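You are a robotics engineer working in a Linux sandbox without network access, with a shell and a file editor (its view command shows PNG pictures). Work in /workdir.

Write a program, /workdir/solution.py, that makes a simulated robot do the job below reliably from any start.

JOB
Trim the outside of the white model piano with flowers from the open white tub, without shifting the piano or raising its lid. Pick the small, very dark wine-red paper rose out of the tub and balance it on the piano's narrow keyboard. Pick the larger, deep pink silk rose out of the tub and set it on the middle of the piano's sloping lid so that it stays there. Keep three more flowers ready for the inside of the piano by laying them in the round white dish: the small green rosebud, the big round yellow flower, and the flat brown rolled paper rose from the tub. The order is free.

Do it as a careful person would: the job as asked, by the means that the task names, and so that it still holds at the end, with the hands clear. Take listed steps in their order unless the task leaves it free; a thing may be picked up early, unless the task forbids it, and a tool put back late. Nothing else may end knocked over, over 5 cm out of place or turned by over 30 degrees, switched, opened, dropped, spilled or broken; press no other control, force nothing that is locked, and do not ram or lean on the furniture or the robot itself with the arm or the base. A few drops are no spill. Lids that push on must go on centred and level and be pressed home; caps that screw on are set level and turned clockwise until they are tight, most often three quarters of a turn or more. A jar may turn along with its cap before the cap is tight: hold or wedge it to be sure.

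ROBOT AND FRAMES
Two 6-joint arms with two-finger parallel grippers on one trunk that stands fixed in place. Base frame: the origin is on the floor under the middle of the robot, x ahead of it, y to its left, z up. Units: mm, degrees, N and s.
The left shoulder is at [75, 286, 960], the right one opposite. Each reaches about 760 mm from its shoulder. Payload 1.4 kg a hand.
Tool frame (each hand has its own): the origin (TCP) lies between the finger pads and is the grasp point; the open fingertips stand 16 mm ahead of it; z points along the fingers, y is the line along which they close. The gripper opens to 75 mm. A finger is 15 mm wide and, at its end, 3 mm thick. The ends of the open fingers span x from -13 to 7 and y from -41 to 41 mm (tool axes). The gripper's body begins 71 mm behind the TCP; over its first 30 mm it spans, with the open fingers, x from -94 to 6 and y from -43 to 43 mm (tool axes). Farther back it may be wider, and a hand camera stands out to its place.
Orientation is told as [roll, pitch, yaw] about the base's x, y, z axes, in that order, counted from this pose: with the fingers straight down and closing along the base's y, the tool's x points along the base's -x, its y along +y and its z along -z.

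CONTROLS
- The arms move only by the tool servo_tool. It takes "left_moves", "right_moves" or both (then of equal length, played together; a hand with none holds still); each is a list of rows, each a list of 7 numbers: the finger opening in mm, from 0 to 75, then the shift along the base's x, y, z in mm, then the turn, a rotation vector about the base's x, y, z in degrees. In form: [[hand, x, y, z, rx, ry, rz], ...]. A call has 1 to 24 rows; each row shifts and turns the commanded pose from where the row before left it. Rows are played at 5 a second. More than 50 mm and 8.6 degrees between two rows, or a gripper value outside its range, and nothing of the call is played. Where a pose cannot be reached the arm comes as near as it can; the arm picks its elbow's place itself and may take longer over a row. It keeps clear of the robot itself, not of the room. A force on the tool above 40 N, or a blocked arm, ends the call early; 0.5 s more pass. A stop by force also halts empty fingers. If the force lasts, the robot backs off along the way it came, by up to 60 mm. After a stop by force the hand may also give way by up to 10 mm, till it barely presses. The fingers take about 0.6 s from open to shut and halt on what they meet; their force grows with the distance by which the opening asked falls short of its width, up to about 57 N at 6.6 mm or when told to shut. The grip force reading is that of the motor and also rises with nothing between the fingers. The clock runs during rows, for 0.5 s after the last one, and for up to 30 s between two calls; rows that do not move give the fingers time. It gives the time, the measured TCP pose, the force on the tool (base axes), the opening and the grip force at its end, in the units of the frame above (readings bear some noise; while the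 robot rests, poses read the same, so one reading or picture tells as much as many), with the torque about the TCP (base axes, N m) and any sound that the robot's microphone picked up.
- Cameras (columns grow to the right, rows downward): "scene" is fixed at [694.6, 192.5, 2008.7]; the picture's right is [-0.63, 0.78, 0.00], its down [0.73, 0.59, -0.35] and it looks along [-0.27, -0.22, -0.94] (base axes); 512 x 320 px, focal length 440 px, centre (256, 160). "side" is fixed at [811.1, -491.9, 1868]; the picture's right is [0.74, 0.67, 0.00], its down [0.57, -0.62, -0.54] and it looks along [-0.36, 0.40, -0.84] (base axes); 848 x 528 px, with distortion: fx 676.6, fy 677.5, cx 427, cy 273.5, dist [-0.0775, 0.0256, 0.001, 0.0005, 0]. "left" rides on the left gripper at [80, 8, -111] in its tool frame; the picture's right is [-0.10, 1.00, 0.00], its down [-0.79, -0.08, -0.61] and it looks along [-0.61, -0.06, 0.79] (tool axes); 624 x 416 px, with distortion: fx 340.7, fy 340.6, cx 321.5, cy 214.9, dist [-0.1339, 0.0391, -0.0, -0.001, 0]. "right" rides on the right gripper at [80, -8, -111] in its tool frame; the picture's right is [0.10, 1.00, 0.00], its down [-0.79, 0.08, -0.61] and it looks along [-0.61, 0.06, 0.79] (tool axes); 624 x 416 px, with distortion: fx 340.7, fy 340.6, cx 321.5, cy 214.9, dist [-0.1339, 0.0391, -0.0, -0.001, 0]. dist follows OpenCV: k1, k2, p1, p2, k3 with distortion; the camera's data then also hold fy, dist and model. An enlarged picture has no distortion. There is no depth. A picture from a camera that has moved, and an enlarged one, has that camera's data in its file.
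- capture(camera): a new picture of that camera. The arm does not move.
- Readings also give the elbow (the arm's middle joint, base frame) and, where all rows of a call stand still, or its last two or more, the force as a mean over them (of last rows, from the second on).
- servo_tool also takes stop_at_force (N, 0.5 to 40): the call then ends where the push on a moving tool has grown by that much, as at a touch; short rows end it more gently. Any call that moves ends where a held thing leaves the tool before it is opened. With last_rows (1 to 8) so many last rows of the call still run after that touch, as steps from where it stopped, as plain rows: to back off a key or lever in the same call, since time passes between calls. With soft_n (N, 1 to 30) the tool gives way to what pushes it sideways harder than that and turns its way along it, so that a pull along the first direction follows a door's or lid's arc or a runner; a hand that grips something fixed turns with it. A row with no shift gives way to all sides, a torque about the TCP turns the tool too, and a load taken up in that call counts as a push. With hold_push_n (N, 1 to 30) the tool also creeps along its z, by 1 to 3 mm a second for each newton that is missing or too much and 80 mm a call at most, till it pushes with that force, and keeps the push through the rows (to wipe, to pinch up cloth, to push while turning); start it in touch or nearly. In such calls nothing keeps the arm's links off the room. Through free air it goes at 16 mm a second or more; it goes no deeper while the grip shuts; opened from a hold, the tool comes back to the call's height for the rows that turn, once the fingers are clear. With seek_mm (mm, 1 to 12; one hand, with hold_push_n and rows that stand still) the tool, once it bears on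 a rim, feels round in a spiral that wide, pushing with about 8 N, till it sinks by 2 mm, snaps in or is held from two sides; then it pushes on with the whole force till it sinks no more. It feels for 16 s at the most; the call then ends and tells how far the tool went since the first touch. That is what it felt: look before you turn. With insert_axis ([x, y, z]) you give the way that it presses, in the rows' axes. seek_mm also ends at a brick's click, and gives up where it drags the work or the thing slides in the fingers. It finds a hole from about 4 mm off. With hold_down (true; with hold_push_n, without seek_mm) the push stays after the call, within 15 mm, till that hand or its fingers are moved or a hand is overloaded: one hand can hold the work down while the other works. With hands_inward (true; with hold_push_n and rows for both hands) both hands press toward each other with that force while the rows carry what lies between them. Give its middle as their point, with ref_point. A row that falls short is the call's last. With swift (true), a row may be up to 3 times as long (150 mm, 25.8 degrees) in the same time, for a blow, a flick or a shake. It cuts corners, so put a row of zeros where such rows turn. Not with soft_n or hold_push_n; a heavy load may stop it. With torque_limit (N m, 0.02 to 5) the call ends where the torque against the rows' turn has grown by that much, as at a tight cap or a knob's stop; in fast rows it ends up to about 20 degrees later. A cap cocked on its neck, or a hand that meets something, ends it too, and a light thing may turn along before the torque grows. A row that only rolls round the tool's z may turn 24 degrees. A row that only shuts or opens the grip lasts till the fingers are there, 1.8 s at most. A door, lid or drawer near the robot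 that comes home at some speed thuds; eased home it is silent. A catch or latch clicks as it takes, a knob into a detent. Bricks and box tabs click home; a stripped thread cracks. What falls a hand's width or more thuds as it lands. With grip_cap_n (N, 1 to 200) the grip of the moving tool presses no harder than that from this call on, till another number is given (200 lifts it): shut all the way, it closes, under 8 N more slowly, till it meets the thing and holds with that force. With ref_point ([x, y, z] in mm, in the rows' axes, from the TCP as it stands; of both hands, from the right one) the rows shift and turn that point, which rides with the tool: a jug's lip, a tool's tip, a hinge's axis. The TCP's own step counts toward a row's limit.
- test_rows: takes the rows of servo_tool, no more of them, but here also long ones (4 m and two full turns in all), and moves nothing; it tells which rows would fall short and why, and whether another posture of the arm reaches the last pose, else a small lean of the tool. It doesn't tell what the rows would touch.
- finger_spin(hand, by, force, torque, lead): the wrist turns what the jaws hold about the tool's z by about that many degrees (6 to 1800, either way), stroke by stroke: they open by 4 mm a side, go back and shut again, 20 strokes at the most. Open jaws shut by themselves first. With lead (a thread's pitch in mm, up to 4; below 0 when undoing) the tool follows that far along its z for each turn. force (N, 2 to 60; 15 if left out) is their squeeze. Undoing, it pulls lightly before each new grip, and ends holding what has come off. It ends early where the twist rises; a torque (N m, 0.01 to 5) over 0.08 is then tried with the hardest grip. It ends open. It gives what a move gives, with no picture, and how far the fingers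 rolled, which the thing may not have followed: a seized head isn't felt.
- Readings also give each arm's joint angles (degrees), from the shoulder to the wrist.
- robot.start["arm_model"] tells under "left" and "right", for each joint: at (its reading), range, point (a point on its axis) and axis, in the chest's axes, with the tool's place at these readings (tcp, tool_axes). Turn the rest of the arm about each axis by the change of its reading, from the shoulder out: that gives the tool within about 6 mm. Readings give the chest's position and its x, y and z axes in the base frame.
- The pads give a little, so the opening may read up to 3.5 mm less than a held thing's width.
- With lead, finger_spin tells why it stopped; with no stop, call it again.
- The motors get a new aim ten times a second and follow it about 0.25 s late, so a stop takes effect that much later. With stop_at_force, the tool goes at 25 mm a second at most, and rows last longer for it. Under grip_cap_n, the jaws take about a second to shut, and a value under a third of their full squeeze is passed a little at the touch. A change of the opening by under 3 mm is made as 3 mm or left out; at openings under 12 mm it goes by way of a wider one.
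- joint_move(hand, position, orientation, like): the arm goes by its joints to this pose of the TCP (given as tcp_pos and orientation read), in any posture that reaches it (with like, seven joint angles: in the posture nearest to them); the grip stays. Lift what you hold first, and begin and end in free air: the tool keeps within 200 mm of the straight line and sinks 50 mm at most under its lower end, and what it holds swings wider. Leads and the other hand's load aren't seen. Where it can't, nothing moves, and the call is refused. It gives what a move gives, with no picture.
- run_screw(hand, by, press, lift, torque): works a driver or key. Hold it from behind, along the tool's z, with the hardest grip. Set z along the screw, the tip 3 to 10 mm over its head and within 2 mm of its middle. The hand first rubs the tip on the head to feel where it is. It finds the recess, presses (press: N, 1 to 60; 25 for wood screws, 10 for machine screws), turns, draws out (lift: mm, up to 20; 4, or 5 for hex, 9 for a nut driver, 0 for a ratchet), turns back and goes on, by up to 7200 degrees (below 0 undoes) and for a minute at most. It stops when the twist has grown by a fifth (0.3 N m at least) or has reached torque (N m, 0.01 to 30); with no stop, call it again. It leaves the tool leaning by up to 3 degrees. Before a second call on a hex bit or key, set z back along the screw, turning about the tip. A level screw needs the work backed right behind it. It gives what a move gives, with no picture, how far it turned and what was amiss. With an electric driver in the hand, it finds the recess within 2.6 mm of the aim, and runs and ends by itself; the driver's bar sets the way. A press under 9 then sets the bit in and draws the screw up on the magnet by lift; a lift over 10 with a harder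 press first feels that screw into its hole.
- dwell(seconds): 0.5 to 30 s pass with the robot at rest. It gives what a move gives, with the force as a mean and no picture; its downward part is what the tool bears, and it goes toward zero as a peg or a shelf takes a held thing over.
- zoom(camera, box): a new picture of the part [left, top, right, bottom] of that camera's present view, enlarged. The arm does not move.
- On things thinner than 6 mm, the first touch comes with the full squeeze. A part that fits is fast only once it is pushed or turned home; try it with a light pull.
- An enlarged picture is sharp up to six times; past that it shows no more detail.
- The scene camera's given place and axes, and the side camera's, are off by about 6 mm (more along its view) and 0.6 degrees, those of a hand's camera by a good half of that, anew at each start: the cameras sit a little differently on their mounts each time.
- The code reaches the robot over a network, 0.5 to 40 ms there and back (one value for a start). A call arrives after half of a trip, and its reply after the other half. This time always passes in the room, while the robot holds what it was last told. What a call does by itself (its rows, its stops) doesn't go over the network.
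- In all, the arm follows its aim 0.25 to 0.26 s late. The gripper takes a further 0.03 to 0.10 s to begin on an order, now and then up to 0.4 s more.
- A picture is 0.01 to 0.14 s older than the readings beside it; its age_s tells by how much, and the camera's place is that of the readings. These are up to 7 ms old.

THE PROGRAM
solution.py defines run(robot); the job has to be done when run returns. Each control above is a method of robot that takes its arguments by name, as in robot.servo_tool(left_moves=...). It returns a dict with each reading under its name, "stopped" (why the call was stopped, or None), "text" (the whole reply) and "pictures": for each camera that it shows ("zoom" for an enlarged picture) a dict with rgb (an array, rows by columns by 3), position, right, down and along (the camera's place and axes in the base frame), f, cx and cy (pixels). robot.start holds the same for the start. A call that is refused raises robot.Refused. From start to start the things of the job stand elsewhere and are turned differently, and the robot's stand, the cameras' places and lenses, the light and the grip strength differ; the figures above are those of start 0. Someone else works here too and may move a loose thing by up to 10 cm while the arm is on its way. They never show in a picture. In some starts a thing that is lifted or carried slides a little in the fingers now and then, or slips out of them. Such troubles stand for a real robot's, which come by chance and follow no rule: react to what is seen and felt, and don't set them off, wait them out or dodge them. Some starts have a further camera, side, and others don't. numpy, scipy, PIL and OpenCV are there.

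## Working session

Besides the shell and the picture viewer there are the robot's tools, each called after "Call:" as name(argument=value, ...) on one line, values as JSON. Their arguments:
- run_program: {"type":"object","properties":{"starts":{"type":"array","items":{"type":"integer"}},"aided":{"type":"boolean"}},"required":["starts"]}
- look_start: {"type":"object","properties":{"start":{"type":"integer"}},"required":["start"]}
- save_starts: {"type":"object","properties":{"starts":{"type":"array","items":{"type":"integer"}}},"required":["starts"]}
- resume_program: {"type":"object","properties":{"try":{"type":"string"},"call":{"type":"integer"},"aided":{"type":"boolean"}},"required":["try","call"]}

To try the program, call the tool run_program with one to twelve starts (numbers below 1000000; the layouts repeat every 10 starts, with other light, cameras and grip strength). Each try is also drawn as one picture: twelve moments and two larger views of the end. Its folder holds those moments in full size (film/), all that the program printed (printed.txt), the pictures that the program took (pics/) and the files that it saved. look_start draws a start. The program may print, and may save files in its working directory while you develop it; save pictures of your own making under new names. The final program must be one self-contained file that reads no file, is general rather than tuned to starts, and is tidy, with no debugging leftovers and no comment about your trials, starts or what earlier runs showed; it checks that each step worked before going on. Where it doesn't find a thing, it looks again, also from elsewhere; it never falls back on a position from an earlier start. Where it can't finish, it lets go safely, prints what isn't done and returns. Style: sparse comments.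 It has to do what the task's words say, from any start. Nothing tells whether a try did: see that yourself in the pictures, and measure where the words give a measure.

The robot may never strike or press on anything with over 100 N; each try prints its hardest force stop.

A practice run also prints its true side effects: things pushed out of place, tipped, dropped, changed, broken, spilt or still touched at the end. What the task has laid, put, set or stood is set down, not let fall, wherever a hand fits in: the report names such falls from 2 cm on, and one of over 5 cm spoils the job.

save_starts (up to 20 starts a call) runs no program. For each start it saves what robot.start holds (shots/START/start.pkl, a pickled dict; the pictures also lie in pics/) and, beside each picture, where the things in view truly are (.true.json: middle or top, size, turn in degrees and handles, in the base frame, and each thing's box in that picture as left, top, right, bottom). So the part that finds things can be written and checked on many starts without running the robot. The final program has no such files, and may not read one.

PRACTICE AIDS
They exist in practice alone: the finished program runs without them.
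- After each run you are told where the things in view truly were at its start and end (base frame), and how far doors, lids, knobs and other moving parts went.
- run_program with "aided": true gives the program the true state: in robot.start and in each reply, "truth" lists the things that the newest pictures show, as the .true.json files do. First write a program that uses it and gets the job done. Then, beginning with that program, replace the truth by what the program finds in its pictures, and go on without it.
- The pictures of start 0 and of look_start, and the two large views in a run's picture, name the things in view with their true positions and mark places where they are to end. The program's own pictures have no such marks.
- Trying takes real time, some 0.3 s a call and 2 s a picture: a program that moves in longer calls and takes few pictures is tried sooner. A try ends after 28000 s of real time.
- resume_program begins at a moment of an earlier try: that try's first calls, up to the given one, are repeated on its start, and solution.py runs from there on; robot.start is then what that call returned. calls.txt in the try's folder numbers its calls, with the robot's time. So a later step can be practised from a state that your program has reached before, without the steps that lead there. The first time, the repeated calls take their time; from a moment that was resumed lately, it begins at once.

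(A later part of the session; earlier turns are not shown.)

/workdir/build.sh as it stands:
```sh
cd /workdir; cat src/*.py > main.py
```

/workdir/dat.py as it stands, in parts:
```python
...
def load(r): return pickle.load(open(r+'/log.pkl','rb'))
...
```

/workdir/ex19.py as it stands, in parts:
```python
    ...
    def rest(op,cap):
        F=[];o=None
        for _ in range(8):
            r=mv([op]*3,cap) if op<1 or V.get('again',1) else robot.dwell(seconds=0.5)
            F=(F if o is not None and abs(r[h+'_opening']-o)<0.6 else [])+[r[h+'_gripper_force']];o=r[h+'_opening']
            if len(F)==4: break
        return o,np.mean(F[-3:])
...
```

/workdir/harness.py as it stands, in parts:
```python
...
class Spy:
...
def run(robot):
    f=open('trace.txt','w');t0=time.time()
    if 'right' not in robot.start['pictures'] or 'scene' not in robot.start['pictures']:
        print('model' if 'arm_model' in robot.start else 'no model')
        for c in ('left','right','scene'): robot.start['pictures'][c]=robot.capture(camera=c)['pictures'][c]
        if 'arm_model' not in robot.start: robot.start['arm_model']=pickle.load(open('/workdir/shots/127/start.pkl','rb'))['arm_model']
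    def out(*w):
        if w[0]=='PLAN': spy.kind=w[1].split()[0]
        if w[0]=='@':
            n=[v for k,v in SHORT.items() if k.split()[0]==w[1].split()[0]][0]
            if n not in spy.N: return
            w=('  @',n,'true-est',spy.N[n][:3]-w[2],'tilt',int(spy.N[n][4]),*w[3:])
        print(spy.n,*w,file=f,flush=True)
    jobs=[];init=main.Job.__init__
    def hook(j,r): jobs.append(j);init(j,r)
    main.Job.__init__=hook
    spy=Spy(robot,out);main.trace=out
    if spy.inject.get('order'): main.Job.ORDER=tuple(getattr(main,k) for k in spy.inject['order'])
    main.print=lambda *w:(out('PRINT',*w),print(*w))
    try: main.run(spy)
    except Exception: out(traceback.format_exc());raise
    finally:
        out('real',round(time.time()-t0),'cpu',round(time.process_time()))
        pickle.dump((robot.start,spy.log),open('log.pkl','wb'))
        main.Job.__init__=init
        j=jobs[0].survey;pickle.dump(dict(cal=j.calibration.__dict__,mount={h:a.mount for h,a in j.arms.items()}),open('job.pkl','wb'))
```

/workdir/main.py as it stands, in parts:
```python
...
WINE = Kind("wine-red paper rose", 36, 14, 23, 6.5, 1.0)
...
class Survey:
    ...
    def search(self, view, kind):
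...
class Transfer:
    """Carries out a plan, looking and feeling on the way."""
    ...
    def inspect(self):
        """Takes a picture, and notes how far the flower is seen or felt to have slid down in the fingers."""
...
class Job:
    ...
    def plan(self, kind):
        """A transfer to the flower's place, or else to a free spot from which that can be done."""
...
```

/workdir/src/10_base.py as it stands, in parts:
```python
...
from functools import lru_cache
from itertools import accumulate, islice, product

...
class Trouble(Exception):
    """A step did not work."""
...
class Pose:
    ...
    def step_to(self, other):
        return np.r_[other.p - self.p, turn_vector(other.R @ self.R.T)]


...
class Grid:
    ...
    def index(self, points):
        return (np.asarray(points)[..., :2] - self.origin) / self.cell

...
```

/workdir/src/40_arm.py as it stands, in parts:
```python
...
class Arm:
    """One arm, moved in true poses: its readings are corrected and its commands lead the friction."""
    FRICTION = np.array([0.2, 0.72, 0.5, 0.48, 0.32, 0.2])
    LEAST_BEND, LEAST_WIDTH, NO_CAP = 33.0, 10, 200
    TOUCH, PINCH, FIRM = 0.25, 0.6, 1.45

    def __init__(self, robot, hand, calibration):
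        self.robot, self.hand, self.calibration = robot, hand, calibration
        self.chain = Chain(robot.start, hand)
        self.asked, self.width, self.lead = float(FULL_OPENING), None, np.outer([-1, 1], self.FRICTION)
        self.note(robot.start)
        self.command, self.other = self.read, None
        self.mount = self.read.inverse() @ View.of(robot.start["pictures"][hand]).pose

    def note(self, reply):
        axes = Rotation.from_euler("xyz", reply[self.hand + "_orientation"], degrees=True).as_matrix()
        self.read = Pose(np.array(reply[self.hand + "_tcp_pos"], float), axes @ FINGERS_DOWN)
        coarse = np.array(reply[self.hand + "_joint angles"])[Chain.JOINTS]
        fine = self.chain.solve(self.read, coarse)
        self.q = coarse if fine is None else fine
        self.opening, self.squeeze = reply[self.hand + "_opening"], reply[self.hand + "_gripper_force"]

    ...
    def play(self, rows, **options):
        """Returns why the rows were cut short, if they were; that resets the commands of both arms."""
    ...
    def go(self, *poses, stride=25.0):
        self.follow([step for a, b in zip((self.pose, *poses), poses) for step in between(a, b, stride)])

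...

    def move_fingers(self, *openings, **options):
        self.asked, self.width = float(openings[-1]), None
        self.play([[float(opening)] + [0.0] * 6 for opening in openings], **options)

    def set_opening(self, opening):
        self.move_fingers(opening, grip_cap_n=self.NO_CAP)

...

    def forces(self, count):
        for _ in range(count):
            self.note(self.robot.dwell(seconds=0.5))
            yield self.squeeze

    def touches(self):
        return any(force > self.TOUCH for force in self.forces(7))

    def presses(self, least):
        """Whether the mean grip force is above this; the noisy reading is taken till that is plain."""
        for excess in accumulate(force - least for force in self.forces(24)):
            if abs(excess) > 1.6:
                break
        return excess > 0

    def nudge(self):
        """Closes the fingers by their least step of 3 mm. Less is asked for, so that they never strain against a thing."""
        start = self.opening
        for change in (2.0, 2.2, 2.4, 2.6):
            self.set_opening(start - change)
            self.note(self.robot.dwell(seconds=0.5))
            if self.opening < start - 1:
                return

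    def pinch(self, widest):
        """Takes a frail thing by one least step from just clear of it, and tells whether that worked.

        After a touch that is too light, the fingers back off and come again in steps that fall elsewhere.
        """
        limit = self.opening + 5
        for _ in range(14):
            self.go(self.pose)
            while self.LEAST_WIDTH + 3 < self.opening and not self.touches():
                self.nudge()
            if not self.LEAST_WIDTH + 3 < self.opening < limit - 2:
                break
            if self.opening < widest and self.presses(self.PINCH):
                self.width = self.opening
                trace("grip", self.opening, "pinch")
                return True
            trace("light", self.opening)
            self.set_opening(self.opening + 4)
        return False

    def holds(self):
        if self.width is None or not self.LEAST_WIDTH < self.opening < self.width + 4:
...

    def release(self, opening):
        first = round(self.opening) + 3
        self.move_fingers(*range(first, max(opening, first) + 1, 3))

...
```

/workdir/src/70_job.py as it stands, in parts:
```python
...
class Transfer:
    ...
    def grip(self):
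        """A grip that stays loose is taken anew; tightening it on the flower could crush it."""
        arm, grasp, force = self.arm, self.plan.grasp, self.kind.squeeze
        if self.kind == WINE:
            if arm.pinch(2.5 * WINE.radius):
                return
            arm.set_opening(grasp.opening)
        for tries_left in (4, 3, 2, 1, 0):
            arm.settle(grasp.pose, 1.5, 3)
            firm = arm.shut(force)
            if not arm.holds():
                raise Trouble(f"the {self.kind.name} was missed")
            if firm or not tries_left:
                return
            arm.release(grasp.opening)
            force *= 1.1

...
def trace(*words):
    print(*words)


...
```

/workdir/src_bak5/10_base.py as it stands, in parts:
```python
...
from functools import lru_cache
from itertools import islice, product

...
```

```bash
cd /workdir && cat > pin.py <<'E'
import pickle,sys,glob,numpy as np
np.set_printoptions(suppress=True,precision=1,linewidth=200)
r=sorted(glob.glob(f'runs/{sys.argv[1]}*'),key=len)[0];lo,hi=int(sys.argv[2]),int(sys.argv[3]);h=sys.argv[4] if len(sys.argv)>4 else 'right'
s,log=pickle.load(open(r+'/log.pkl','rb'));line='';p0=None
for i,(nm,k,rep) in enumerate(log[lo:hi],lo+1):
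    if nm=='servo_tool':
        rows=np.array(k[h+'_moves']);p=np.array(rep[h+'_tcp_pos']);p0=p if p0 is None else p0
        print(line);line=f"{i} {rows[-1,0]:.1f}"+(f" move{rows[:,1:4].sum(0)}" if np.abs(rows[:,1:]).sum()>0 else '')+f">{rep[h+'_opening']}{'!' if rep['stopped'] else ''} {p-p0}"
    elif nm=='dwell': line+=f" {rep[h+'_gripper_force']*10:.0f}"
print(line)
E
python pin.py 144_start127 56 262
```

```text
57 44.0 move[-1.1 -0.7 -5. ]>44.0 [0. 0. 0.]
59 44.0 move[ 1.8 -1.3  3.2]>44.0 [0.8 0.2 1.2] 1 1 0 1 0 0 2
67 42.0>40.9 [ 0.6 -0.5  0.7] 1 1 0 1 0 0 1 0
76 38.9>38.1 [ 1.4 -0.1  1.3] 1 1 0 0 3
82 42.1>41.9 [ 1.4 -0.2  1.2]
83 42.1 move[ 1.4 -0.2  1.2]>41.9 [ 2.1 -0.5  2.3] 0 1 0 0 1 1 0
91 39.9>39.1 [3.8 0.4 3.5] 1 0 0 0 1 1 0 1
100 37.1>36.0 [ 3.6 -0.2  3. ] 1 0 1 0 1 0 0 0
109 34.0>32.9 [ 3.5 -0.1  2.9] 2 1 2 0 0 1 1 1
118 30.9>30.1 [ 3.4 -0.1  2.8] 1 0 1 0 1 1 1 1
127 28.1>27.0 [ 3.4 -0.1  2.7] 11 4 2 3 0 9 6 3 6 2
138 31.0>31.0 [ 3.4 -0.1  2.7]
139 31.0 move[2.  0.1 1.5]>31.0 [ 3.4 -0.6  2.6] 2 1 1 0 1 0 1
147 29.0>28.2 [ 4.1 -0.1  3.1] 7 2 8 13 7 1 0 3 8 1 7 0 6 6 6 1
164 32.2>32.2 [ 3.7 -0.4  2.8]
165 32.2 move[ 0.3 -0.3  0.1]>32.2 [ 4.4 -0.7  3.1] 0 1 2 2 0 1 1
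173 30.2>29.1 [ 4.7 -0.4  3.4] 0 2 0 1 0 0 1 1
182 27.1>26.4 [ 4.8 -0.5  3.8] 11 5 3 6 4 6 9 2 0 7 9 5 0 9 5 15 3 10 3 1 0
204 30.4>30.1 [ 5.6 -0.3  4.4]
205 30.4 move[1.9 0.1 1.6]>30.1 [ 6.6 -0.2  5.5] 1 1 1 1 2 1 0
213 28.1>27.3 [ 6.7 -0.5  5.4] 6 3 8 4 7 2 2 1 2 4
224 31.3>31.3 [ 6.7 -0.4  5.4]
225 31.3 move[ 1.1 -0.1  1. ]>31.3 [ 6.9 -0.7  5.3] 0 1 1 1 1 1 0
233 29.3>28.2 [8.7 0.4 6.7] 2 0 2 1 1 0 1 0
242 26.2>25.4 [ 8.7 -0.1  6.4] 8 7 6 7 3 7 6 5 7 10 6 7 11 10 7 6 11
261 26.2 move[-7.5  3.6 80.6]>25.4 [-1.  -0.2 73.6]
```

```bash
cd /workdir && python - <<'E'
p='src/40_arm.py';s=open(p).read()
s=s.replace('''    LEAST_BEND, LEAST_WIDTH, NO_CAP = 33.0, 10, 200
    TOUCH, PINCH, FIRM = 0.25, 0.6, 1.45
''','''    LEAST_BEND, LEAST_WIDTH, TOUCH, FIRM, NO_CAP = 33.0, 10, 0.19, 1.45, 200
''')
old=s[s.index('    def forces(self, count):'):s.index('    def release(self, opening):')]
new='''    def touches(self):
        """Whether the fingers touch anything; the noisy grip force is read till that is plain."""
        excess = 0.0
        for _ in range(20):
            self.note(self.robot.dwell(seconds=0.5))
            excess += self.squeeze ** 2 - self.TOUCH ** 2
            if abs(excess) > 4 * self.TOUCH ** 2:
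                break
        return excess > 0

    def nudge(self):
        """Closes the fingers by their least step, 3 mm. Less is asked for, so that they never strain against a thing."""
        start = self.opening
        for change in (2.0, 2.2, 2.4, 2.6):
            self.set_opening(start - change)
            self.note(self.robot.dwell(seconds=0.5))
            if self.opening < start - 1:
                return
        raise Trouble(f"the {self.hand} fingers do not move")

    def pinch(self):
        """Takes a frail thing by one least step from just clear of it, and tells whether that worked.

        After each touch the fingers back off and come again. A touch 1 mm wider than the last shows that both
        fingers meet the thing; if the next one is 2 mm narrower, it is as deep as one step can go.
        """
        widest, touches = self.opening + 2, []
        for _ in range(16):
            while self.opening > self.LEAST_WIDTH + 3 and not self.touches():
                self.nudge()
            touches.append(self.opening)
            trace("touch", self.opening)
            if not self.LEAST_WIDTH + 3 < self.opening < widest:
                break
            if list(np.diff(touches[-3:]).round()) == [1, -2]:
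                self.width = self.opening
                return True
            self.set_opening(self.opening + 4)
        return False

    def holds(self):
        if self.width is None or not self.LEAST_WIDTH < self.opening < self.width + 4:
            return False
        return self.squeeze > 2 * self.TOUCH or self.touches()

'''
s=s.replace(old,new)
s=s.replace('''    def move_fingers(self, *openings''','''    def rest(self):
        """Takes the lead off the command, towards which the arm would creep."""
        step, self.command = self.command.step_to(self.read), self.read
        self.play([[self.asked, *step.tolist()]])

    def move_fingers(self, *openings''')
open(p,'w').write(s)
p='src/10_base.py';s=open(p).read()
s=s.replace('from itertools import accumulate, islice, product','from itertools import islice, product');open(p,'w').write(s)
p='src/70_job.py';s=open(p).read()
s=s.replace('''            if arm.pinch(2.5 * WINE.radius):
''','''            arm.rest()
            if arm.pinch():
''')
open(p,'w').write(s)
E
sh build.sh; python -c "import main"
```

```text
(no output)
```

Call:
run_program(starts=[230,231,234,237,238,239], aided=true)

```text
start 230: the program ran to its end; ended at 225 s after 191 calls; force stops 0; side effects: none; picture: runs/145_start230/film.png
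truly, at the start (base frame, mm): wine-red paper rose middle [584.0, -74.0, 775.0], turned -90.0 degrees; piano keyboard top [483.0, 47.0, 821.0], turned -60.0 degrees; pink silk rose middle [510.0, -100.0, 778.0], turned -90.0 degrees; piano lid top top [592.0, 135.0, 873.0], turned -60.0 degrees; green rosebud middle [377.0, 18.0, 773.0], turned -36.0 degrees; trinket dish middle [329.0, -153.0, 772.0], turned -173.0 degrees; yellow ranunculus middle [309.0, 85.0, 775.0], turned -179.0 degrees; rolled paper rose middle [584.0, -127.0, 771.0], turned -90.0 degrees; tall support block middle [520.0, 68.0, 853.0], turned -60.0 degrees; black tub lid middle [380.0, 260.0, 762.0], turned -90.0 degrees; piano lid middle [564.0, 113.0, 873.0], turned to 11.9 degrees (shut 12.0, open 96.0); model piano middle [570.0, 100.0, 808.0], turned -60.0 degrees; flower tub middle [530.0, -100.0, 789.0], turned -90.0 degrees; tall support block middle [625.0, 129.0, 853.0], turned -60.0 degrees
truly, at the end (base frame, mm): wine-red paper rose middle [480.0, 46.0, 834.0], turned -111.0 degrees; piano keyboard top [483.0, 47.0, 821.0], turned -60.0 degrees; pink silk rose middle [510.0, -100.0, 778.0], turned -90.0 degrees; piano lid top top [592.0, 135.0, 873.0], turned -60.0 degrees; green rosebud middle [377.0, 18.0, 773.0], turned -36.0 degrees; trinket dish middle [329.0, -153.0, 772.0], turned -173.0 degrees; yellow ranunculus middle [309.0, 85.0, 775.0], turned -179.0 degrees; rolled paper rose middle [584.0, -127.0, 771.0], turned -90.0 degrees; wooden plaque middle [350.0, 600.0, 766.0], turned -90.0 degrees; black tub lid middle [380.0, 260.0, 762.0], turned -90.0 degrees; wooden craft stick middle [350.0, 700.0, 761.0], turned -90.0 degrees; sanding block middle [350.0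, 800.0, 776.0], turned -90.0 degrees; low spacer block middle [613.0, 451.0, 768.0], turned -97.0 degrees
truly, parts that move: piano lid turns from 12 (shut) to 96 (open) degrees: 11.9 at the start, 11.9 to 11.9 on the way, 11.9 at the end
all five flowers are in place

start 231: the program ran to its end; ended at 217 s after 178 calls; force stops 0; side effects: none; picture: runs/145_start231/film.png
truly, at the start (base frame, mm): wine-red paper rose middle [534.0, -74.0, 775.0], turned -90.0 degrees; piano keyboard top [433.0, 47.0, 821.0], turned -60.0 degrees; pink silk rose middle [460.0, -100.0, 778.0], turned -90.0 degrees; piano lid top top [542.0, 135.0, 873.0], turned -60.0 degrees; green rosebud middle [316.0, -2.0, 773.0], turned 45.0 degrees; trinket dish middle [280.0, -111.0, 772.0], turned -118.0 degrees; yellow ranunculus middle [304.0, 116.0, 775.0], turned 32.0 degrees; rolled paper rose middle [534.0, -127.0, 771.0], turned -90.0 degrees; tall support block middle [470.0, 68.0, 853.0], turned -60.0 degrees; piano lid middle [514.0, 113.0, 873.0], turned to 11.9 degrees (shut 12.0, open 96.0); black tub lid middle [330.0, 260.0, 762.0], turned -90.0 degrees; model piano middle [520.0, 100.0, 808.0], turned -60.0 degrees; flower tub middle [480.0, -100.0, 789.0], turned -90.0 degrees; tall support block middle [575.0, 129.0, 853.0], turned -60.0 degrees; glass mixing mat middle [563.0, 318.0, 762.0], turned -90.0 degrees
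truly, at the end (base frame, mm): wine-red paper rose middle [430.0, 47.0, 833.0], turned -113.0 degrees; piano keyboard top [433.0, 47.0, 821.0], turned -60.0 degrees; pink silk rose middle [460.0, -100.0, 778.0], turned -90.0 degrees; piano lid top top [542.0, 135.0, 873.0], turned -60.0 degrees; green rosebud middle [316.0, -2.0, 773.0], turned 45.0 degrees; trinket dish middle [280.0, -111.0, 772.0], turned -118.0 degrees; yellow ranunculus middle [304.0, 116.0, 775.0], turned 32.0 degrees; rolled paper rose middle [534.0, -127.0, 771.0], turned -90.0 degrees; wooden plaque middle [300.0, 600.0, 766.0], turned -90.0 degrees; black tub lid middle [330.0, 260.0, 762.0], turned -90.0 degrees; wooden craft stick middle [300.0, 700.0, 761.0], turned -90.0 degrees; low spacer block middle [563.0, 451.0, 768.0], turned -97.0 degrees; sanding block middle [300.0, 800.0, 776.0], turned -90.0 degrees; glass mixing mat middle [563.0, 318.0, 762.0], turned -90.0 degrees
truly, parts that move: piano lid turns from 12 (shut) to 96 (open) degrees: 11.9 at the start, 11.9 to 11.9 on the way, 11.9 at the end
all five flowers are in place

start 234: the program ran to its end; ended at 218 s after 182 calls; force stops 0; side effects: none; picture: runs/145_start234/film.png
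truly, at the start (base frame, mm): wine-red paper rose middle [584.0, -74.0, 775.0], turned -90.0 degrees; piano keyboard top [483.0, 47.0, 821.0], turned -60.0 degrees; pink silk rose middle [510.0, -100.0, 778.0], turned -90.0 degrees; piano lid top top [591.0, 135.0, 873.0], turned -60.0 degrees; green rosebud middle [384.0, 1.0, 773.0], turned -168.0 degrees; trinket dish middle [359.0, -110.0, 772.0], turned 179.0 degrees; yellow ranunculus middle [387.0, 122.0, 775.0], turned 103.0 degrees; rolled paper rose middle [584.0, -127.0, 771.0], turned -90.0 degrees; tall support block middle [520.0, 68.0, 853.0], turned -60.0 degrees; black tub lid middle [380.0, 260.0, 762.0], turned -90.0 degrees; piano lid middle [564.0, 113.0, 873.0], turned to 11.9 degrees (shut 12.0, open 96.0); flower tub middle [530.0, -100.0, 789.0], turned -90.0 degrees; model piano middle [570.0, 100.0, 808.0], turned -60.0 degrees
truly, at the end (base frame, mm): wine-red paper rose middle [478.0, 48.0, 834.0], turned -114.0 degrees; piano keyboard top [483.0, 47.0, 821.0], turned -60.0 degrees; pink silk rose middle [510.0, -100.0, 778.0], turned -90.0 degrees; piano lid top top [591.0, 135.0, 873.0], turned -60.0 degrees; green rosebud middle [384.0, 1.0, 773.0], turned -168.0 degrees; trinket dish middle [359.0, -110.0, 772.0], turned 179.0 degrees; yellow ranunculus middle [387.0, 122.0, 775.0], turned 103.0 degrees; rolled paper rose middle [584.0, -127.0, 771.0], turned -90.0 degrees; black tub lid middle [380.0, 260.0, 762.0], turned -90.0 degrees; low spacer block middle [613.0, 451.0, 768.0], turned -97.0 degrees
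truly, parts that move: piano lid turns from 12 (shut) to 96 (open) degrees: 11.9 at the start, 11.9 to 11.9 on the way, 11.9 at the end
all five flowers are in place

start 237: the program ran to its end; ended at 213 s after 172 calls; force stops 0; side effects: none; picture: runs/145_start237/film.png
truly, at the start (base frame, mm): wine-red paper rose middle [584.0, -24.0, 775.0], turned -90.0 degrees; piano keyboard top [483.0, 97.0, 821.0], turned -60.0 degrees; pink silk rose middle [510.0, -50.0, 778.0], turned -90.0 degrees; piano lid top top [592.0, 185.0, 873.0], turned -60.0 degrees; green rosebud middle [394.0, 92.0, 773.0], turned -12.0 degrees; trinket dish middle [337.0, -88.0, 772.0], turned 72.0 degrees; yellow ranunculus middle [334.0, 27.0, 775.0], turned -157.0 degrees; rolled paper rose middle [584.0, -77.0, 771.0], turned -90.0 degrees; tall support block middle [520.0, 118.0, 853.0], turned -60.0 degrees; piano lid middle [564.0, 163.0, 873.0], turned to 11.9 degrees (shut 12.0, open 96.0); model piano middle [570.0, 150.0, 808.0], turned -60.0 degrees; black tub lid middle [380.0, 310.0, 762.0], turned -90.0 degrees; flower tub middle [530.0, -50.0, 789.0], turned -90.0 degrees; tall support block middle [625.0, 179.0, 853.0], turned -60.0 degrees
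truly, at the end (base frame, mm): wine-red paper rose middle [479.0, 96.0, 834.0], turned -111.0 degrees; piano keyboard top [483.0, 97.0, 821.0], turned -60.0 degrees; pink silk rose middle [510.0, -50.0, 778.0], turned -90.0 degrees; piano lid top top [592.0, 185.0, 873.0], turned -60.0 degrees; green rosebud middle [394.0, 92.0, 773.0], turned -12.0 degrees; trinket dish middle [337.0, -88.0, 772.0], turned 72.0 degrees; yellow ranunculus middle [334.0, 27.0, 775.0], turned -157.0 degrees; rolled paper rose middle [584.0, -77.0, 771.0], turned -90.0 degrees; black tub lid middle [380.0, 310.0, 762.0], turned -90.0 degrees; wooden plaque middle [350.0, 650.0, 766.0], turned -90.0 degrees; wooden craft stick middle [350.0, 750.0, 761.0], turned -90.0 degrees
truly, parts that move: piano lid turns from 12 (shut) to 96 (open) degrees: 11.9 at the start, 11.9 to 11.9 on the way, 11.9 at the end
all five flowers are in place

start 238: the program ran to its end; ended at 204 s after 172 calls; force stops 0; side effects: none; picture: runs/145_start238/film.png
truly, at the start (base frame, mm): wine-red paper rose middle [584.0, -74.0, 775.0], turned -90.0 degrees; piano keyboard top [483.0, 47.0, 821.0], turned -60.0 degrees; pink silk rose middle [510.0, -100.0, 778.0], turned -90.0 degrees; piano lid top top [592.0, 135.0, 873.0], turned -60.0 degrees; green rosebud middle [375.0, -30.0, 773.0], turned -69.0 degrees; trinket dish middle [354.0, -141.0, 772.0], turned 93.0 degrees; yellow ranunculus middle [336.0, 127.0, 775.0], turned 81.0 degrees; rolled paper rose middle [584.0, -127.0, 771.0], turned -90.0 degrees; tall support block middle [520.0, 68.0, 853.0], turned -60.0 degrees; black tub lid middle [380.0, 260.0, 762.0], turned -90.0 degrees; piano lid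 middle [564.0, 113.0, 873.0], turned to 11.9 degrees (shut 12.0, open 96.0); model piano middle [570.0, 100.0, 808.0], turned -60.0 degrees; flower tub middle [530.0, -100.0, 789.0], turned -90.0 degrees; tall support block middle [625.0, 129.0, 853.0], turned -60.0 degrees; glass mixing mat middle [613.0, 318.0, 762.0], turned -90.0 degrees
truly, at the end (base frame, mm): wine-red paper rose middle [480.0, 45.0, 834.0], turned -113.0 degrees; piano keyboard top [483.0, 47.0, 821.0], turned -60.0 degrees; pink silk rose middle [510.0, -100.0, 778.0], turned -90.0 degrees; piano lid top top [592.0, 135.0, 873.0], turned -60.0 degrees; green rosebud middle [375.0, -30.0, 773.0], turned -69.0 degrees; trinket dish middle [354.0, -141.0, 772.0], turned 93.0 degrees; yellow ranunculus middle [336.0, 127.0, 775.0], turned 81.0 degrees; rolled paper rose middle [584.0, -127.0, 771.0], turned -90.0 degrees; wooden plaque middle [350.0, 600.0, 766.0], turned -90.0 degrees; black tub lid middle [380.0, 260.0, 762.0], turned -90.0 degrees; sanding block middle [350.0, 800.0, 776.0], turned -90.0 degrees; low spacer block middle [613.0, 451.0, 768.0], turned -97.0 degrees
truly, parts that move: piano lid turns from 12 (shut) to 96 (open) degrees: 11.9 at the start, 11.9 to 11.9 on the way, 11.9 at the end
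all five flowers are in place

start 239: the program ran to its end; ended at 203 s after 177 calls; force stops 0; side effects: none; picture: runs/145_start239/film.png
truly, at the start (base frame, mm): wine-red paper rose middle [584.0, -124.0, 775.0], turned -90.0 degrees; piano keyboard top [483.0, -3.0, 821.0], turned -60.0 degrees; pink silk rose middle [510.0, -150.0, 778.0], turned -90.0 degrees; piano lid top top [592.0, 85.0, 873.0], turned -60.0 degrees; green rosebud middle [392.0, -55.0, 773.0], turned -53.0 degrees; trinket dish middle [319.0, -156.0, 772.0], turned -170.0 degrees; yellow ranunculus middle [306.0, 37.0, 775.0], turned 39.0 degrees; rolled paper rose middle [584.0, -177.0, 771.0], turned -90.0 degrees; tall support block middle [520.0, 18.0, 853.0], turned -60.0 degrees; black tub lid middle [380.0, 210.0, 762.0], turned -90.0 degrees; piano lid middle [564.0, 63.0, 873.0], turned to 11.9 degrees (shut 12.0, open 96.0); flower tub middle [530.0, -150.0, 789.0], turned -90.0 degrees; model piano middle [570.0, 50.0, 808.0], turned -60.0 degrees; tall support block middle [625.0, 79.0, 853.0], turned -60.0 degrees
truly, at the end (base frame, mm): wine-red paper rose middle [480.0, -4.0, 833.0], turned -113.0 degrees; piano keyboard top [483.0, -3.0, 821.0], turned -60.0 degrees; pink silk rose middle [510.0, -150.0, 778.0], turned -90.0 degrees; piano lid top top [591.0, 85.0, 873.0], turned -60.0 degrees; green rosebud middle [392.0, -55.0, 773.0], turned -53.0 degrees; trinket dish middle [319.0, -156.0, 772.0], turned -170.0 degrees; yellow ranunculus middle [306.0, 37.0, 775.0], turned 39.0 degrees; rolled paper rose middle [584.0, -177.0, 771.0], turned -90.0 degrees; wooden plaque middle [350.0, 550.0, 766.0], turned -90.0 degrees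; wooden craft stick middle [350.0, 650.0, 761.0], turned -90.0 degrees; black tub lid middle [380.0, 210.0, 762.0], turned -90.0 degrees; sanding block middle [350.0, 750.0, 776.0], turned -90.0 degrees; low spacer block middle [613.0, 401.0, 768.0], turned -97.0 degrees
truly, parts that move: piano lid turns from 12 (shut) to 96 (open) degrees: 11.9 at the start, 11.9 to 11.9 on the way, 11.9 at the end
all five flowers are in place
```

```bash
cd /workdir && cat > ps.py <<'E'
import sys,glob,re,pickle,numpy as np
np.set_printoptions(suppress=True,precision=1,linewidth=200)
for pat in sys.argv[1:]:
  for r in sorted(glob.glob(f'runs/{pat}*')):
    T=open(r+'/trace.txt').read().split('\n');s,log=pickle.load(open(r+'/log.pkl','rb'));out=[];kind=None;last=None;n0=None
    for l in T:
        w=l.split()
        if len(w)<2 or not w[0].isdigit(): continue
        if w[1]=='PLAN': kind=w[2][:4];hand='left' if ' left ' in l else 'right';out.append('\n   '+kind+re.search(r'\(.*?\) \d+',l).group(0)) if kind=='wine' else None
        if w[1]=='PRINT' and 'five' not in l: out.append(l[l.index('PRINT')+6:][:50])
        if kind!='wine': continue
        if w[1]=='pick': n0=int(w[0])
        if w[1]=='touch': out.append(w[2])
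        if w[1]=='grip': out.append(f'CAP{w[2]}:{w[3]}')
        if w[1]=='STOPPED': out.append('!')
        if w[1]=='true' and w[2]=='wine': last=re.findall(r'-?\d+',l)[1:]
        if w[1]=='@':
            e=np.array(re.findall(r'-?\d+\.\d*',l.split('true-est')[1].split(']')[0]),float)
            if 'held' in l:
                out.append(f"drift{np.subtract(log[int(w[0])-1][2][hand+'_tcp_pos'],log[n0-1][2][hand+'_tcp_pos'])} err{e} t{l.split('tilt')[1].split()[0]} dz")
            else: out.append(f"{e[2]:.1f}"+(f"(s{l.split('seen')[1].split()[0]})" if abs(float(l.split('seen')[1].split()[0]))>1 else ''))
    print(r[5:].replace('start',''),re.sub(r'(?<=\S) +',' ',' '.join(out)).replace('\n   ',' ',1),'end',*(last or []))
E
python ps.py 145_
```

```text
Traceback (most recent call last):
  File "/workdir/ps.py", line 20, in <module>
    out.append(f"drift{np.subtract(log[int(w[0])-1][2][hand+'_tcp_pos'],log[n0-1][2][hand+'_tcp_pos'])} err{e} t{l.split('tilt')[1].split()[0]} dz")
                                                                        ~~~~~~~~~~~~^^^^^^^^^^^^^^^^^
KeyError: 'right_tcp_pos'
```

```bash
cd /workdir && sed -i "s/if w\[1\]=='pick': n0=int(w\[0\])/if w[1]=='pick': n0=int(w[0])-1/" ps.py && python ps.py 145_
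```

```text
145_230  wine(45, 0) 43 28.1 26.1 27.3 28.4 26.4 drift[0.2 0. 0.5] err[-11.3 1.2 1.3] t1 dz 0.3 -0.3 -0.4 -0.4 -0.2 0.4 end 480 46 834 -111 10
145_231  wine(45, 0) 43 28.1 26.2 27.3 28.4 26.5 drift[ 0.3 0.4 -0.3] err[4.7 5.3 1.4] t0 dz 0.3 1.6 1.4 2.2 1.4 1.5 end 430 47 833 -113 4
145_234  wine(45, 0) 43 28.1 26.2 27.4 28.3 26.4 drift[ 0. -0.9 -0.7] err[ 3.6 -1.3 0.5] t0 dz -1.0 -0.9 -0.8 -0.6 -0.5 -0.7 end 478 48 834 -114 7
145_237  wine(45, 0) 44 26.1 27.3 28.3 26.5 drift[0. 0.4 0.1] err[-5.2 -2.6 1.1] t0 dz 0.3 0.6 0.8 1.3 0.7 1.3 end 479 96 834 -111 8
145_238  wine(45, 0) 44 26.2 27.2 28.2 26.6 drift[-0.7 0.3 -0.5] err[10.6 1.6 -0.9] t0 dz -2.0 -2.2 -1.7 -2.1 -1.6 -1.2 end 480 45 834 -113 11
145_239  wine(45, 0) 44 29.0 27.0 28.1 26.4 drift[-0.2 1.3 -0.1] err[-0.2 -7.3 -0.3] t0 dz 0.4 -0.8 -0.8 -0.6 -0.0 0.9(s-1.7) end 480 -4 833 -113 4
```

```bash
cd /workdir && cat slips.py; grep -l "slipped" runs/*/printed.txt | sed 's/runs.//;s/.printed.txt//' | tr '\n' ' '; echo; grep -H -E "seen [1-9][0-9]?\.[0-9]|felt [1-9]" runs/1[01][0-9]_*/trace.txt | grep -v -E "seen 1\.[0-4] felt 0" | sed 's/runs.//;s/.trace.txt//;s/true-est//;s/  */ /g' | cut -c1-130 | head -40
```

```text
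import pickle,sys,glob,re,numpy as np
R={}
for pat in sys.argv[1:]:
  for r in sorted(glob.glob(f'runs/{pat}*')):
    try: T=open(r+'/trace.txt').read().split('\n');s,log=pickle.load(open(r+'/log.pkl','rb'))
    except Exception: continue
    cur=None;o=[]
    for l in T:
        w=l.split()
        if len(w)<2 or not w[0].isdigit(): continue
        if w[1]=='PLAN': kind=w[2][:4];hand='left' if ' left ' in l else 'right';cur=None
        if w[1]=='grip' and float(w[2])>10:
            n=int(w[0]);F=[]
            for nm,k,rep in log[n-1:]:
                if nm=='servo_tool':
                    if k.get(hand+'_moves',[[1]])[-1][0]!=0 or rep['stopped'] or rep[hand+'_opening']<10: break
                    F.append(rep[hand+'_gripper_force'])
            cur=[kind,np.mean(F) if F else 0,''];o.append(cur)
        if cur and w[1]=='INJECT': cur[2]='i'
        if cur and not cur[2] and w[1]=='PRINT' and ('left the tool' in l or 'slipped' in l): cur[2]='!'
        if cur and not cur[2] and 'felt' in w and (float(w[w.index('felt')+1])>1.5 or float(w[w.index('seen')+1])>1.5): cur[2]='s'
    print(r[5:],' '.join(f'{k[0]}{f:.1f}{x}' for k,f,x in o))
    for k,f,x in o:
        if x!='i': R.setdefault(k,[]).append((round(f,1),x))
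for k,v in R.items(): print(k,' '.join(f'{f}{x}' for f,x in sorted(v)))
054_start1 074_start16 074_start17 074_start18 076_start17 076_start18 076_start19 
109_start221:249 @ yellow [1.3 3.8 0.4] tilt 1 sure 0.82 seen 0.6 felt 5.0 N 3.9 28.1
109_start225:191 @ yellow [-5.1 4.3 -1.6] tilt 2 sure 0.59 seen 0.0 felt 7.4 N 3.3 32.9
109_start225:237 @ wine [-2.4 5.9 -3.3] tilt 9 sure 0.72 seen -15.1 felt 4.9 N 3.5 19.5
```

```bash
cd /workdir && python slips.py 09 10 11 2>&1 | cut -c1-900 | tail -50; grep -l -E "slipped|left the tool" runs/*/printed.txt | sed 's/runs.//;s/.printed.txt//' | tr '\n' ' '
```

```text
109_start220 p0.0 r0.0 g0.0 y0.0 w0.0 w0.0
109_start221 p0.0! p0.0 p0.0 r0.0 g0.0 g0.0 y0.0s w0.0
109_start223 p0.0 p0.0 p0.0 p0.0 p0.0 p0.0 r0.0 g0.0 y0.0 w0.0 w0.0 w0.0
109_start225 p0.0 r0.0 g0.0 y0.0s w0.0 w0.0s
109_start227 p0.0 r0.0 g0.0 g0.0 y0.0 w0.0 w0.0 w0.0
109_start228 p0.0 r0.0 g0.0 y0.0 w0.0 w0.0 w0.0 w0.0 w0.0 w0.0 w0.0 w0.0 w0.0 w0.0 w0.0 w0.0 w0.0 w0.0 w0.0 w0.0 w0.0 w0.0 w0.0 w0.0 w0.0 w0.0 w0.0 w0.0 w0.0 w0.0 w0.0 w0.0 w0.0 w0.0 w0.0 w0.0 w0.0 w0.0 w0.0 w0.0 w0.0 w0.0 w0.0 w0.0
pink 0 0 0 0 0 0 0 0 0 0 0 0 0!
roll 0 0 0 0 0 0
gree 0 0 0 0 0 0 0 0
yell 0 0 0 0 0s 0s
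wine 0 0 0 0 0 0 0 0 0 0 0 0 0 0 0 0 0 0 0 0 0 0 0 0 0 0 0 0 0 0 0 0 0 0 0 0 0 0 0 0 0 0 0 0 0 0 0 0 0 0 0s
022_start2 038_start1 054_start1 067_start1 067_start12 074_start16 074_start17 074_start18 076_start17 076_start18 076_start19 077_start20 079_start22 080_start22 081_start29 081_start30 081_start36 088_start102 088_start104 088_start105 089_start102 089_start104 089_start209 090_start112 090_start113 090_start117 091_start31 098_start117 101_start117 102_start31 109_start221 119_start123 119_start125 119_start127 136_start31 
```

```bash
cd /workdir && python - <<'E'
p='harness.py';s=open(p).read()
s=s.replace("    main.print=lambda","""    again=[spy.inject.get('again',0)];sd=main.Transfer.set_down
    def set_down(t,setting):
        if setting is t.plan.setting and again[0]>0:
            again[0]-=1;t.inspect();raise main.Trouble('again')
        sd(t,setting)
    main.Transfer.set_down=set_down
    main.print=lambda""")
s=s.replace("main.print=lambda *w:(out('PRINT',*w),print(*w))","main.print=lambda *w:(out('PRINT',*w),w[0].startswith('again') or print(*w))")
s=s.replace("        main.Job.__init__=init\n","        main.Job.__init__=init;main.Transfer.set_down=sd\n")
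open(p,'w').write(s)
E
echo "dict(order=['WINE'],again=6)" > inject.txt; sed -i "s/if w\[1\]=='PRINT' and 'five' not in l:/if w[1]=='PRINT' and 'five' not in l and 'again;' not in l:/; s/ drift{/ {/; s/f\"drift{np.subtract.*} err{e} t/f\"t/" ps.py; grep -n '"t{' ps.py
```

```text
20:                out.append(f"t{l.split('tilt')[1].split()[0]} dz")
```

Call:
run_program(starts=[221,225,123,127], aided=true)

```text
start 221: the program ran to its end; ended at 1062 s after 943 calls; force stops 0; side effects: none; picture: runs/146_start221/film.png
truly, at the start (base frame, mm): wine-red paper rose middle [534.0, -74.0, 775.0], turned -90.0 degrees; piano keyboard top [433.0, 47.0, 821.0], turned -60.0 degrees; pink silk rose middle [460.0, -100.0, 778.0], turned -90.0 degrees; piano lid top top [542.0, 135.0, 873.0], turned -60.0 degrees; green rosebud middle [316.0, -2.0, 773.0], turned 45.0 degrees; trinket dish middle [280.0, -111.0, 772.0], turned -118.0 degrees; yellow ranunculus middle [304.0, 116.0, 775.0], turned 32.0 degrees; rolled paper rose middle [534.0, -127.0, 771.0], turned -90.0 degrees; tall support block middle [470.0, 68.0, 853.0], turned -60.0 degrees; piano lid middle [514.0, 113.0, 873.0], turned to 11.9 degrees (shut 12.0, open 96.0); model piano middle [520.0, 100.0, 808.0], turned -60.0 degrees; black tub lid middle [330.0, 260.0, 762.0], turned -90.0 degrees; flower tub middle [480.0, -100.0, 789.0], turned -90.0 degrees; tall support block middle [575.0, 129.0, 853.0], turned -60.0 degrees; glass mixing mat middle [563.0, 318.0, 762.0], turned -90.0 degrees
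truly, at the end (base frame, mm): wine-red paper rose middle [430.0, 45.0, 834.0], turned -110.0 degrees; piano keyboard top [433.0, 47.0, 821.0], turned -60.0 degrees; pink silk rose middle [461.0, -100.0, 778.0], turned -90.0 degrees; piano lid top top [542.0, 135.0, 873.0], turned -60.0 degrees; green rosebud middle [316.0, -2.0, 773.0], turned 45.0 degrees; trinket dish middle [280.0, -111.0, 772.0], turned -118.0 degrees; yellow ranunculus middle [304.0, 116.0, 775.0], turned 32.0 degrees; rolled paper rose middle [535.0, -127.0, 771.0], turned -90.0 degrees; wooden plaque middle [300.0, 600.0, 766.0], turned -90.0 degrees; black tub lid middle [330.0, 260.0, 762.0], turned -90.0 degrees; wooden craft stick middle [300.0, 700.0, 761.0], turned -90.0 degrees; low spacer block middle [563.0, 451.0, 768.0], turned -97.0 degrees; sanding block middle [300.0, 800.0, 776.0], turned -90.0 degrees; glass mixing mat middle [563.0, 318.0, 762.0], turned -90.0 degrees
truly, parts that move: piano lid turns from 12 (shut) to 96 (open) degrees: 11.9 at the start, 11.9 to 11.9 on the way, 11.9 at the end
all five flowers are in place

start 225: the program ran to its end; ended at 1005 s after 866 calls; force stops 0; side effects: none; picture: runs/146_start225/film.png
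truly, at the start (base frame, mm): wine-red paper rose middle [584.0, -24.0, 775.0], turned -90.0 degrees; piano keyboard top [483.0, 97.0, 821.0], turned -60.0 degrees; pink silk rose middle [510.0, -50.0, 778.0], turned -90.0 degrees; piano lid top top [592.0, 185.0, 873.0], turned -60.0 degrees; green rosebud middle [383.0, 61.0, 773.0], turned 60.0 degrees; trinket dish middle [324.0, -99.0, 772.0], turned -73.0 degrees; yellow ranunculus middle [299.0, 61.0, 775.0], turned -12.0 degrees; rolled paper rose middle [584.0, -77.0, 771.0], turned -90.0 degrees; tall support block middle [520.0, 118.0, 853.0], turned -60.0 degrees; piano lid middle [564.0, 163.0, 873.0], turned to 11.9 degrees (shut 12.0, open 96.0); black tub lid middle [380.0, 310.0, 762.0], turned -90.0 degrees; model piano middle [570.0, 150.0, 808.0], turned -60.0 degrees; tall support block middle [625.0, 179.0, 853.0], turned -60.0 degrees; flower tub middle [530.0, -50.0, 789.0], turned -90.0 degrees
truly, at the end (base frame, mm): wine-red paper rose middle [480.0, 96.0, 833.0], turned -112.0 degrees; piano keyboard top [483.0, 97.0, 821.0], turned -60.0 degrees; pink silk rose middle [508.0, -49.0, 778.0], turned -89.0 degrees; piano lid top top [592.0, 185.0, 873.0], turned -60.0 degrees; green rosebud middle [383.0, 61.0, 773.0], turned 60.0 degrees; trinket dish middle [324.0, -99.0, 772.0], turned -73.0 degrees; yellow ranunculus middle [299.0, 61.0, 775.0], turned -12.0 degrees; rolled paper rose middle [582.0, -75.0, 771.0], turned -89.0 degrees; black tub lid middle [380.0, 310.0, 762.0], turned -90.0 degrees; wooden plaque middle [350.0, 650.0, 766.0], turned -90.0 degrees; wooden craft stick middle [350.0, 750.0, 761.0], turned -90.0 degrees; low spacer block middle [613.0, 501.0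, 768.0], turned -97.0 degrees
truly, parts that move: piano lid turns from 12 (shut) to 96 (open) degrees: 11.9 at the start, 11.9 to 11.9 on the way, 11.9 at the end
all five flowers are in place

start 123: the program ran to its end; ended at 997 s after 884 calls; force stops 0; side effects: wine-red paper rose was let fall 2 cm into its place; picture: runs/146_start123/film.png
truly, at the start (base frame, mm): wine-red paper rose middle [584.0, -74.0, 775.0], turned -90.0 degrees; piano keyboard top [483.0, 47.0, 821.0], turned -60.0 degrees; pink silk rose middle [510.0, -100.0, 778.0], turned -90.0 degrees; piano lid top top [592.0, 135.0, 873.0], turned -60.0 degrees; green rosebud middle [382.0, 13.0, 773.0], turned 127.0 degrees; trinket dish middle [359.0, -128.0, 772.0], turned 2.0 degrees; yellow ranunculus middle [354.0, 131.0, 775.0], turned 149.0 degrees; rolled paper rose middle [584.0, -127.0, 771.0], turned -90.0 degrees; flower tub middle [530.0, -100.0, 789.0], turned -90.0 degrees; tall support block middle [520.0, 68.0, 853.0], turned -60.0 degrees; black tub lid middle [380.0, 260.0, 762.0], turned -90.0 degrees; piano lid middle [564.0, 113.0, 873.0], turned to 11.9 degrees (shut 12.0, open 96.0); model piano middle [570.0, 100.0, 808.0], turned -60.0 degrees; tall support block middle [625.0, 129.0, 853.0], turned -60.0 degrees
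truly, at the end (base frame, mm): wine-red paper rose middle [483.0, 47.0, 833.0], turned -124.0 degrees; piano keyboard top [483.0, 47.0, 821.0], turned -60.0 degrees; pink silk rose middle [510.0, -100.0, 778.0], turned -90.0 degrees; piano lid top top [592.0, 135.0, 873.0], turned -60.0 degrees; green rosebud middle [382.0, 13.0, 773.0], turned 127.0 degrees; trinket dish middle [359.0, -128.0, 772.0], turned 2.0 degrees; yellow ranunculus middle [354.0, 131.0, 775.0], turned 149.0 degrees; rolled paper rose middle [584.0, -127.0, 771.0], turned -90.0 degrees; wooden plaque middle [350.0, 600.0, 766.0], turned -90.0 degrees; black tub lid middle [380.0, 260.0, 762.0], turned -90.0 degrees; wooden craft stick middle [350.0, 700.0, 761.0], turned -90.0 degrees; sanding block middle [350.0, 800.0, 776.0], turned -90.0 degrees; low spacer block middle [613.0, 451.0, 768.0], turned -97.0 degrees
truly, parts that move: piano lid turns from 12 (shut) to 96 (open) degrees: 11.9 at the start, 11.9 to 11.9 on the way, 11.9 at the end
the wine-red paper rose slipped out of the fingers; looking again
all five flowers are in place

start 127: the program ran to its end; ended at 1131 s after 1015 calls; force stops 0; side effects: none; picture: runs/146_start127/film.png
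truly, at the start (base frame, mm): wine-red paper rose middle [584.0, -24.0, 775.0], turned -90.0 degrees; piano keyboard top [483.0, 97.0, 821.0], turned -60.0 degrees; pink silk rose middle [510.0, -50.0, 778.0], turned -90.0 degrees; piano lid top top [592.0, 185.0, 873.0], turned -60.0 degrees; green rosebud middle [394.0, 92.0, 773.0], turned -12.0 degrees; trinket dish middle [337.0, -88.0, 772.0], turned 72.0 degrees; yellow ranunculus middle [334.0, 27.0, 775.0], turned -157.0 degrees; rolled paper rose middle [584.0, -77.0, 771.0], turned -90.0 degrees; tall support block middle [520.0, 118.0, 853.0], turned -60.0 degrees; black tub lid middle [380.0, 310.0, 762.0], turned -90.0 degrees; piano lid middle [564.0, 163.0, 873.0], turned to 11.9 degrees (shut 12.0, open 96.0); model piano middle [570.0, 150.0, 808.0], turned -60.0 degrees; flower tub middle [530.0, -50.0, 789.0], turned -90.0 degrees; tall support block middle [625.0, 179.0, 853.0], turned -60.0 degrees; glass mixing mat middle [613.0, 368.0, 762.0], turned -90.0 degrees
truly, at the end (base frame, mm): wine-red paper rose middle [472.0, 109.0, 834.0], turned -120.0 degrees; piano keyboard top [483.0, 97.0, 821.0], turned -60.0 degrees; pink silk rose middle [510.0, -50.0, 778.0], turned -90.0 degrees; piano lid top top [592.0, 185.0, 873.0], turned -60.0 degrees; green rosebud middle [394.0, 92.0, 773.0], turned -12.0 degrees; trinket dish middle [337.0, -88.0, 772.0], turned 72.0 degrees; yellow ranunculus middle [334.0, 27.0, 775.0], turned -157.0 degrees; rolled paper rose middle [584.0, -77.0, 771.0], turned -90.0 degrees; black tub lid middle [380.0, 310.0, 762.0], turned -90.0 degrees; wooden plaque middle [350.0, 650.0, 766.0], turned -90.0 degrees; wooden craft stick middle [350.0, 750.0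, 761.0], turned -90.0 degrees; low spacer block middle [613.0, 501.0, 768.0], turned -97.0 degrees
truly, parts that move: piano lid turns from 12 (shut) to 96 (open) degrees: 11.9 at the start, 11.9 to 11.9 on the way, 11.9 at the end
the wine-red paper rose is no longer where it was; looking again
all five flowers are in place
```

```bash
cd /workdir && python ps.py 146_
```

```text
146_123  wine(45, 0) 43 28.1 26.3 27.3 28.3 26.5 t0 dz -3.4 -4.2 -3.2 -3.1 -2.9(s6.7) 
   wine(45, 0) 44 26.7 27.7 28.7 26.8 t0 dz -4.5 -4.1 -3.5 -3.4 -3.2 
   wine(45, 0) 42 26.9 27.9 26.1 t1 dz -3.5 -4.2 -3.4 -3.4 -2.6 
   wine(45, 0) 44 26.3 27.4 28.3 26.7 t0 dz -3.4 -4.1 -3.2 -3.1 -2.9(s-1.4) 
   wine(45, 0) 42 26.7 27.8 28.9 27.0 t1 dz -3.8 -4.2 -2.9 -2.7 -2.7(s-6.4) 
   wine(45, 0) 42 27.0 28.1 26.3 t1 dz -3.6 -3.9 -2.6 -2.6 -2.1 
   wine(45, 0) 42 26.3 27.4 25.5 t8 dz -3.7 -3.8 the wine-red paper rose slipped out of the fingers end 483 47 833 -124 18
146_127  wine(45, 0) 44 29.1 27.0 28.2 26.4 t0 dz -0.0 0.1 1.1 1.1 1.1(s8.0) 
   wine(45, 0) 44 the wine-red paper rose is no longer where it was; 
   wine(40, 6) 47 35.3 33.2 34.4 32.5 t23 dz 0.9 1.0 1.7 1.9 0.8 
   wine(40, 6) 45 31.9 27.0 25.1 26.0 27.0 25.1 t20 dz 0.7 1.0 1.2 2.0 1.5 
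   wine(40, 6) 45 25.4 26.4 27.3 25.4 t19 dz 0.6 0.2 1.0 1.3 0.8 
   wine(40, 6) 46 28.2 29.4 27.3 t0 dz 0.4 -0.4 0.6 0.7 0.7 
   wine(45, 0) 44 26.7 27.9 26.0 t1 dz -0.3 0.1 0.5 1.3 1.4 
   wine(40, 6) 46 29.1 27.0 28.2 29.1 27.3 t0 dz -0.0 -0.1 0.4 0.7 -0.0 0.5 end 472 109 834 -120 7
146_221  wine(45, 0) 41 26.1 27.1 28.3 26.4 t2 dz 0.4 1.3 1.4 1.8 1.2 
   wine(45, 0) 42 28.8 26.8 28.1 25.2 26.2 27.4 28.5 26.6 t0 dz 0.1 1.8 0.7 1.0 1.5 
   wine(45, 0) 41 26.7 27.8 28.9 27.0 t0 dz 1.2 0.7 1.5 1.1 1.2 
   wine(45, 0) 42 27.0 28.1 26.2 t1 dz 1.1 1.4 1.7 1.6 1.0(s-6.4) 
   wine(45, 0) 42 28.6 26.7 27.8 28.9 27.0 t0 dz 0.4 1.3 1.0 1.0 1.3 
   wine(45, 0) 42 27.1 28.2 26.2 t0 dz 0.8 1.0 0.8 1.6 1.2(s1.8) 
   wine(45, 0) 41 26.4 27.4 28.6 26.8 t1 dz 0.8 1.2 1.2 1.1 0.9 1.1 end 430 45 834 -110 11
146_225  wine(45, 0) 44 26.1 27.1 28.3 26.4 t0 dz -1.3 -0.6 0.2 -0.1 -0.9 
   wine(45, 0) 44 26.6 27.6 28.6 26.7 t0 dz -1.6 -0.6 -0.7 0.0 -1.1 
   wine(45, 0) 44 27.3 28.3 26.6 t0 dz -0.9 -0.4 -1.3 -1.0 -0.2 
   wine(45, 0) 44 27.4 28.6 26.7 t0 dz -1.0 -1.1 -0.7 -0.8 -1.1(s13.2) 
   wine(45, 0) 44 27.3 28.3 26.6 t0 dz -1.9 -0.6 -0.8 -0.7 -0.6 
   wine(45, 0) 44 27.6 28.6 26.7 t0 dz -1.4 -1.0 -1.0 -0.9 -0.1(s7.9) 
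   wine(45, 0) 44 26.8 27.9 28.9 27.1 t0 dz -1.5 -1.1 -0.7 -0.8 -0.5 -0.2 end 480 96 833 -112 4
```

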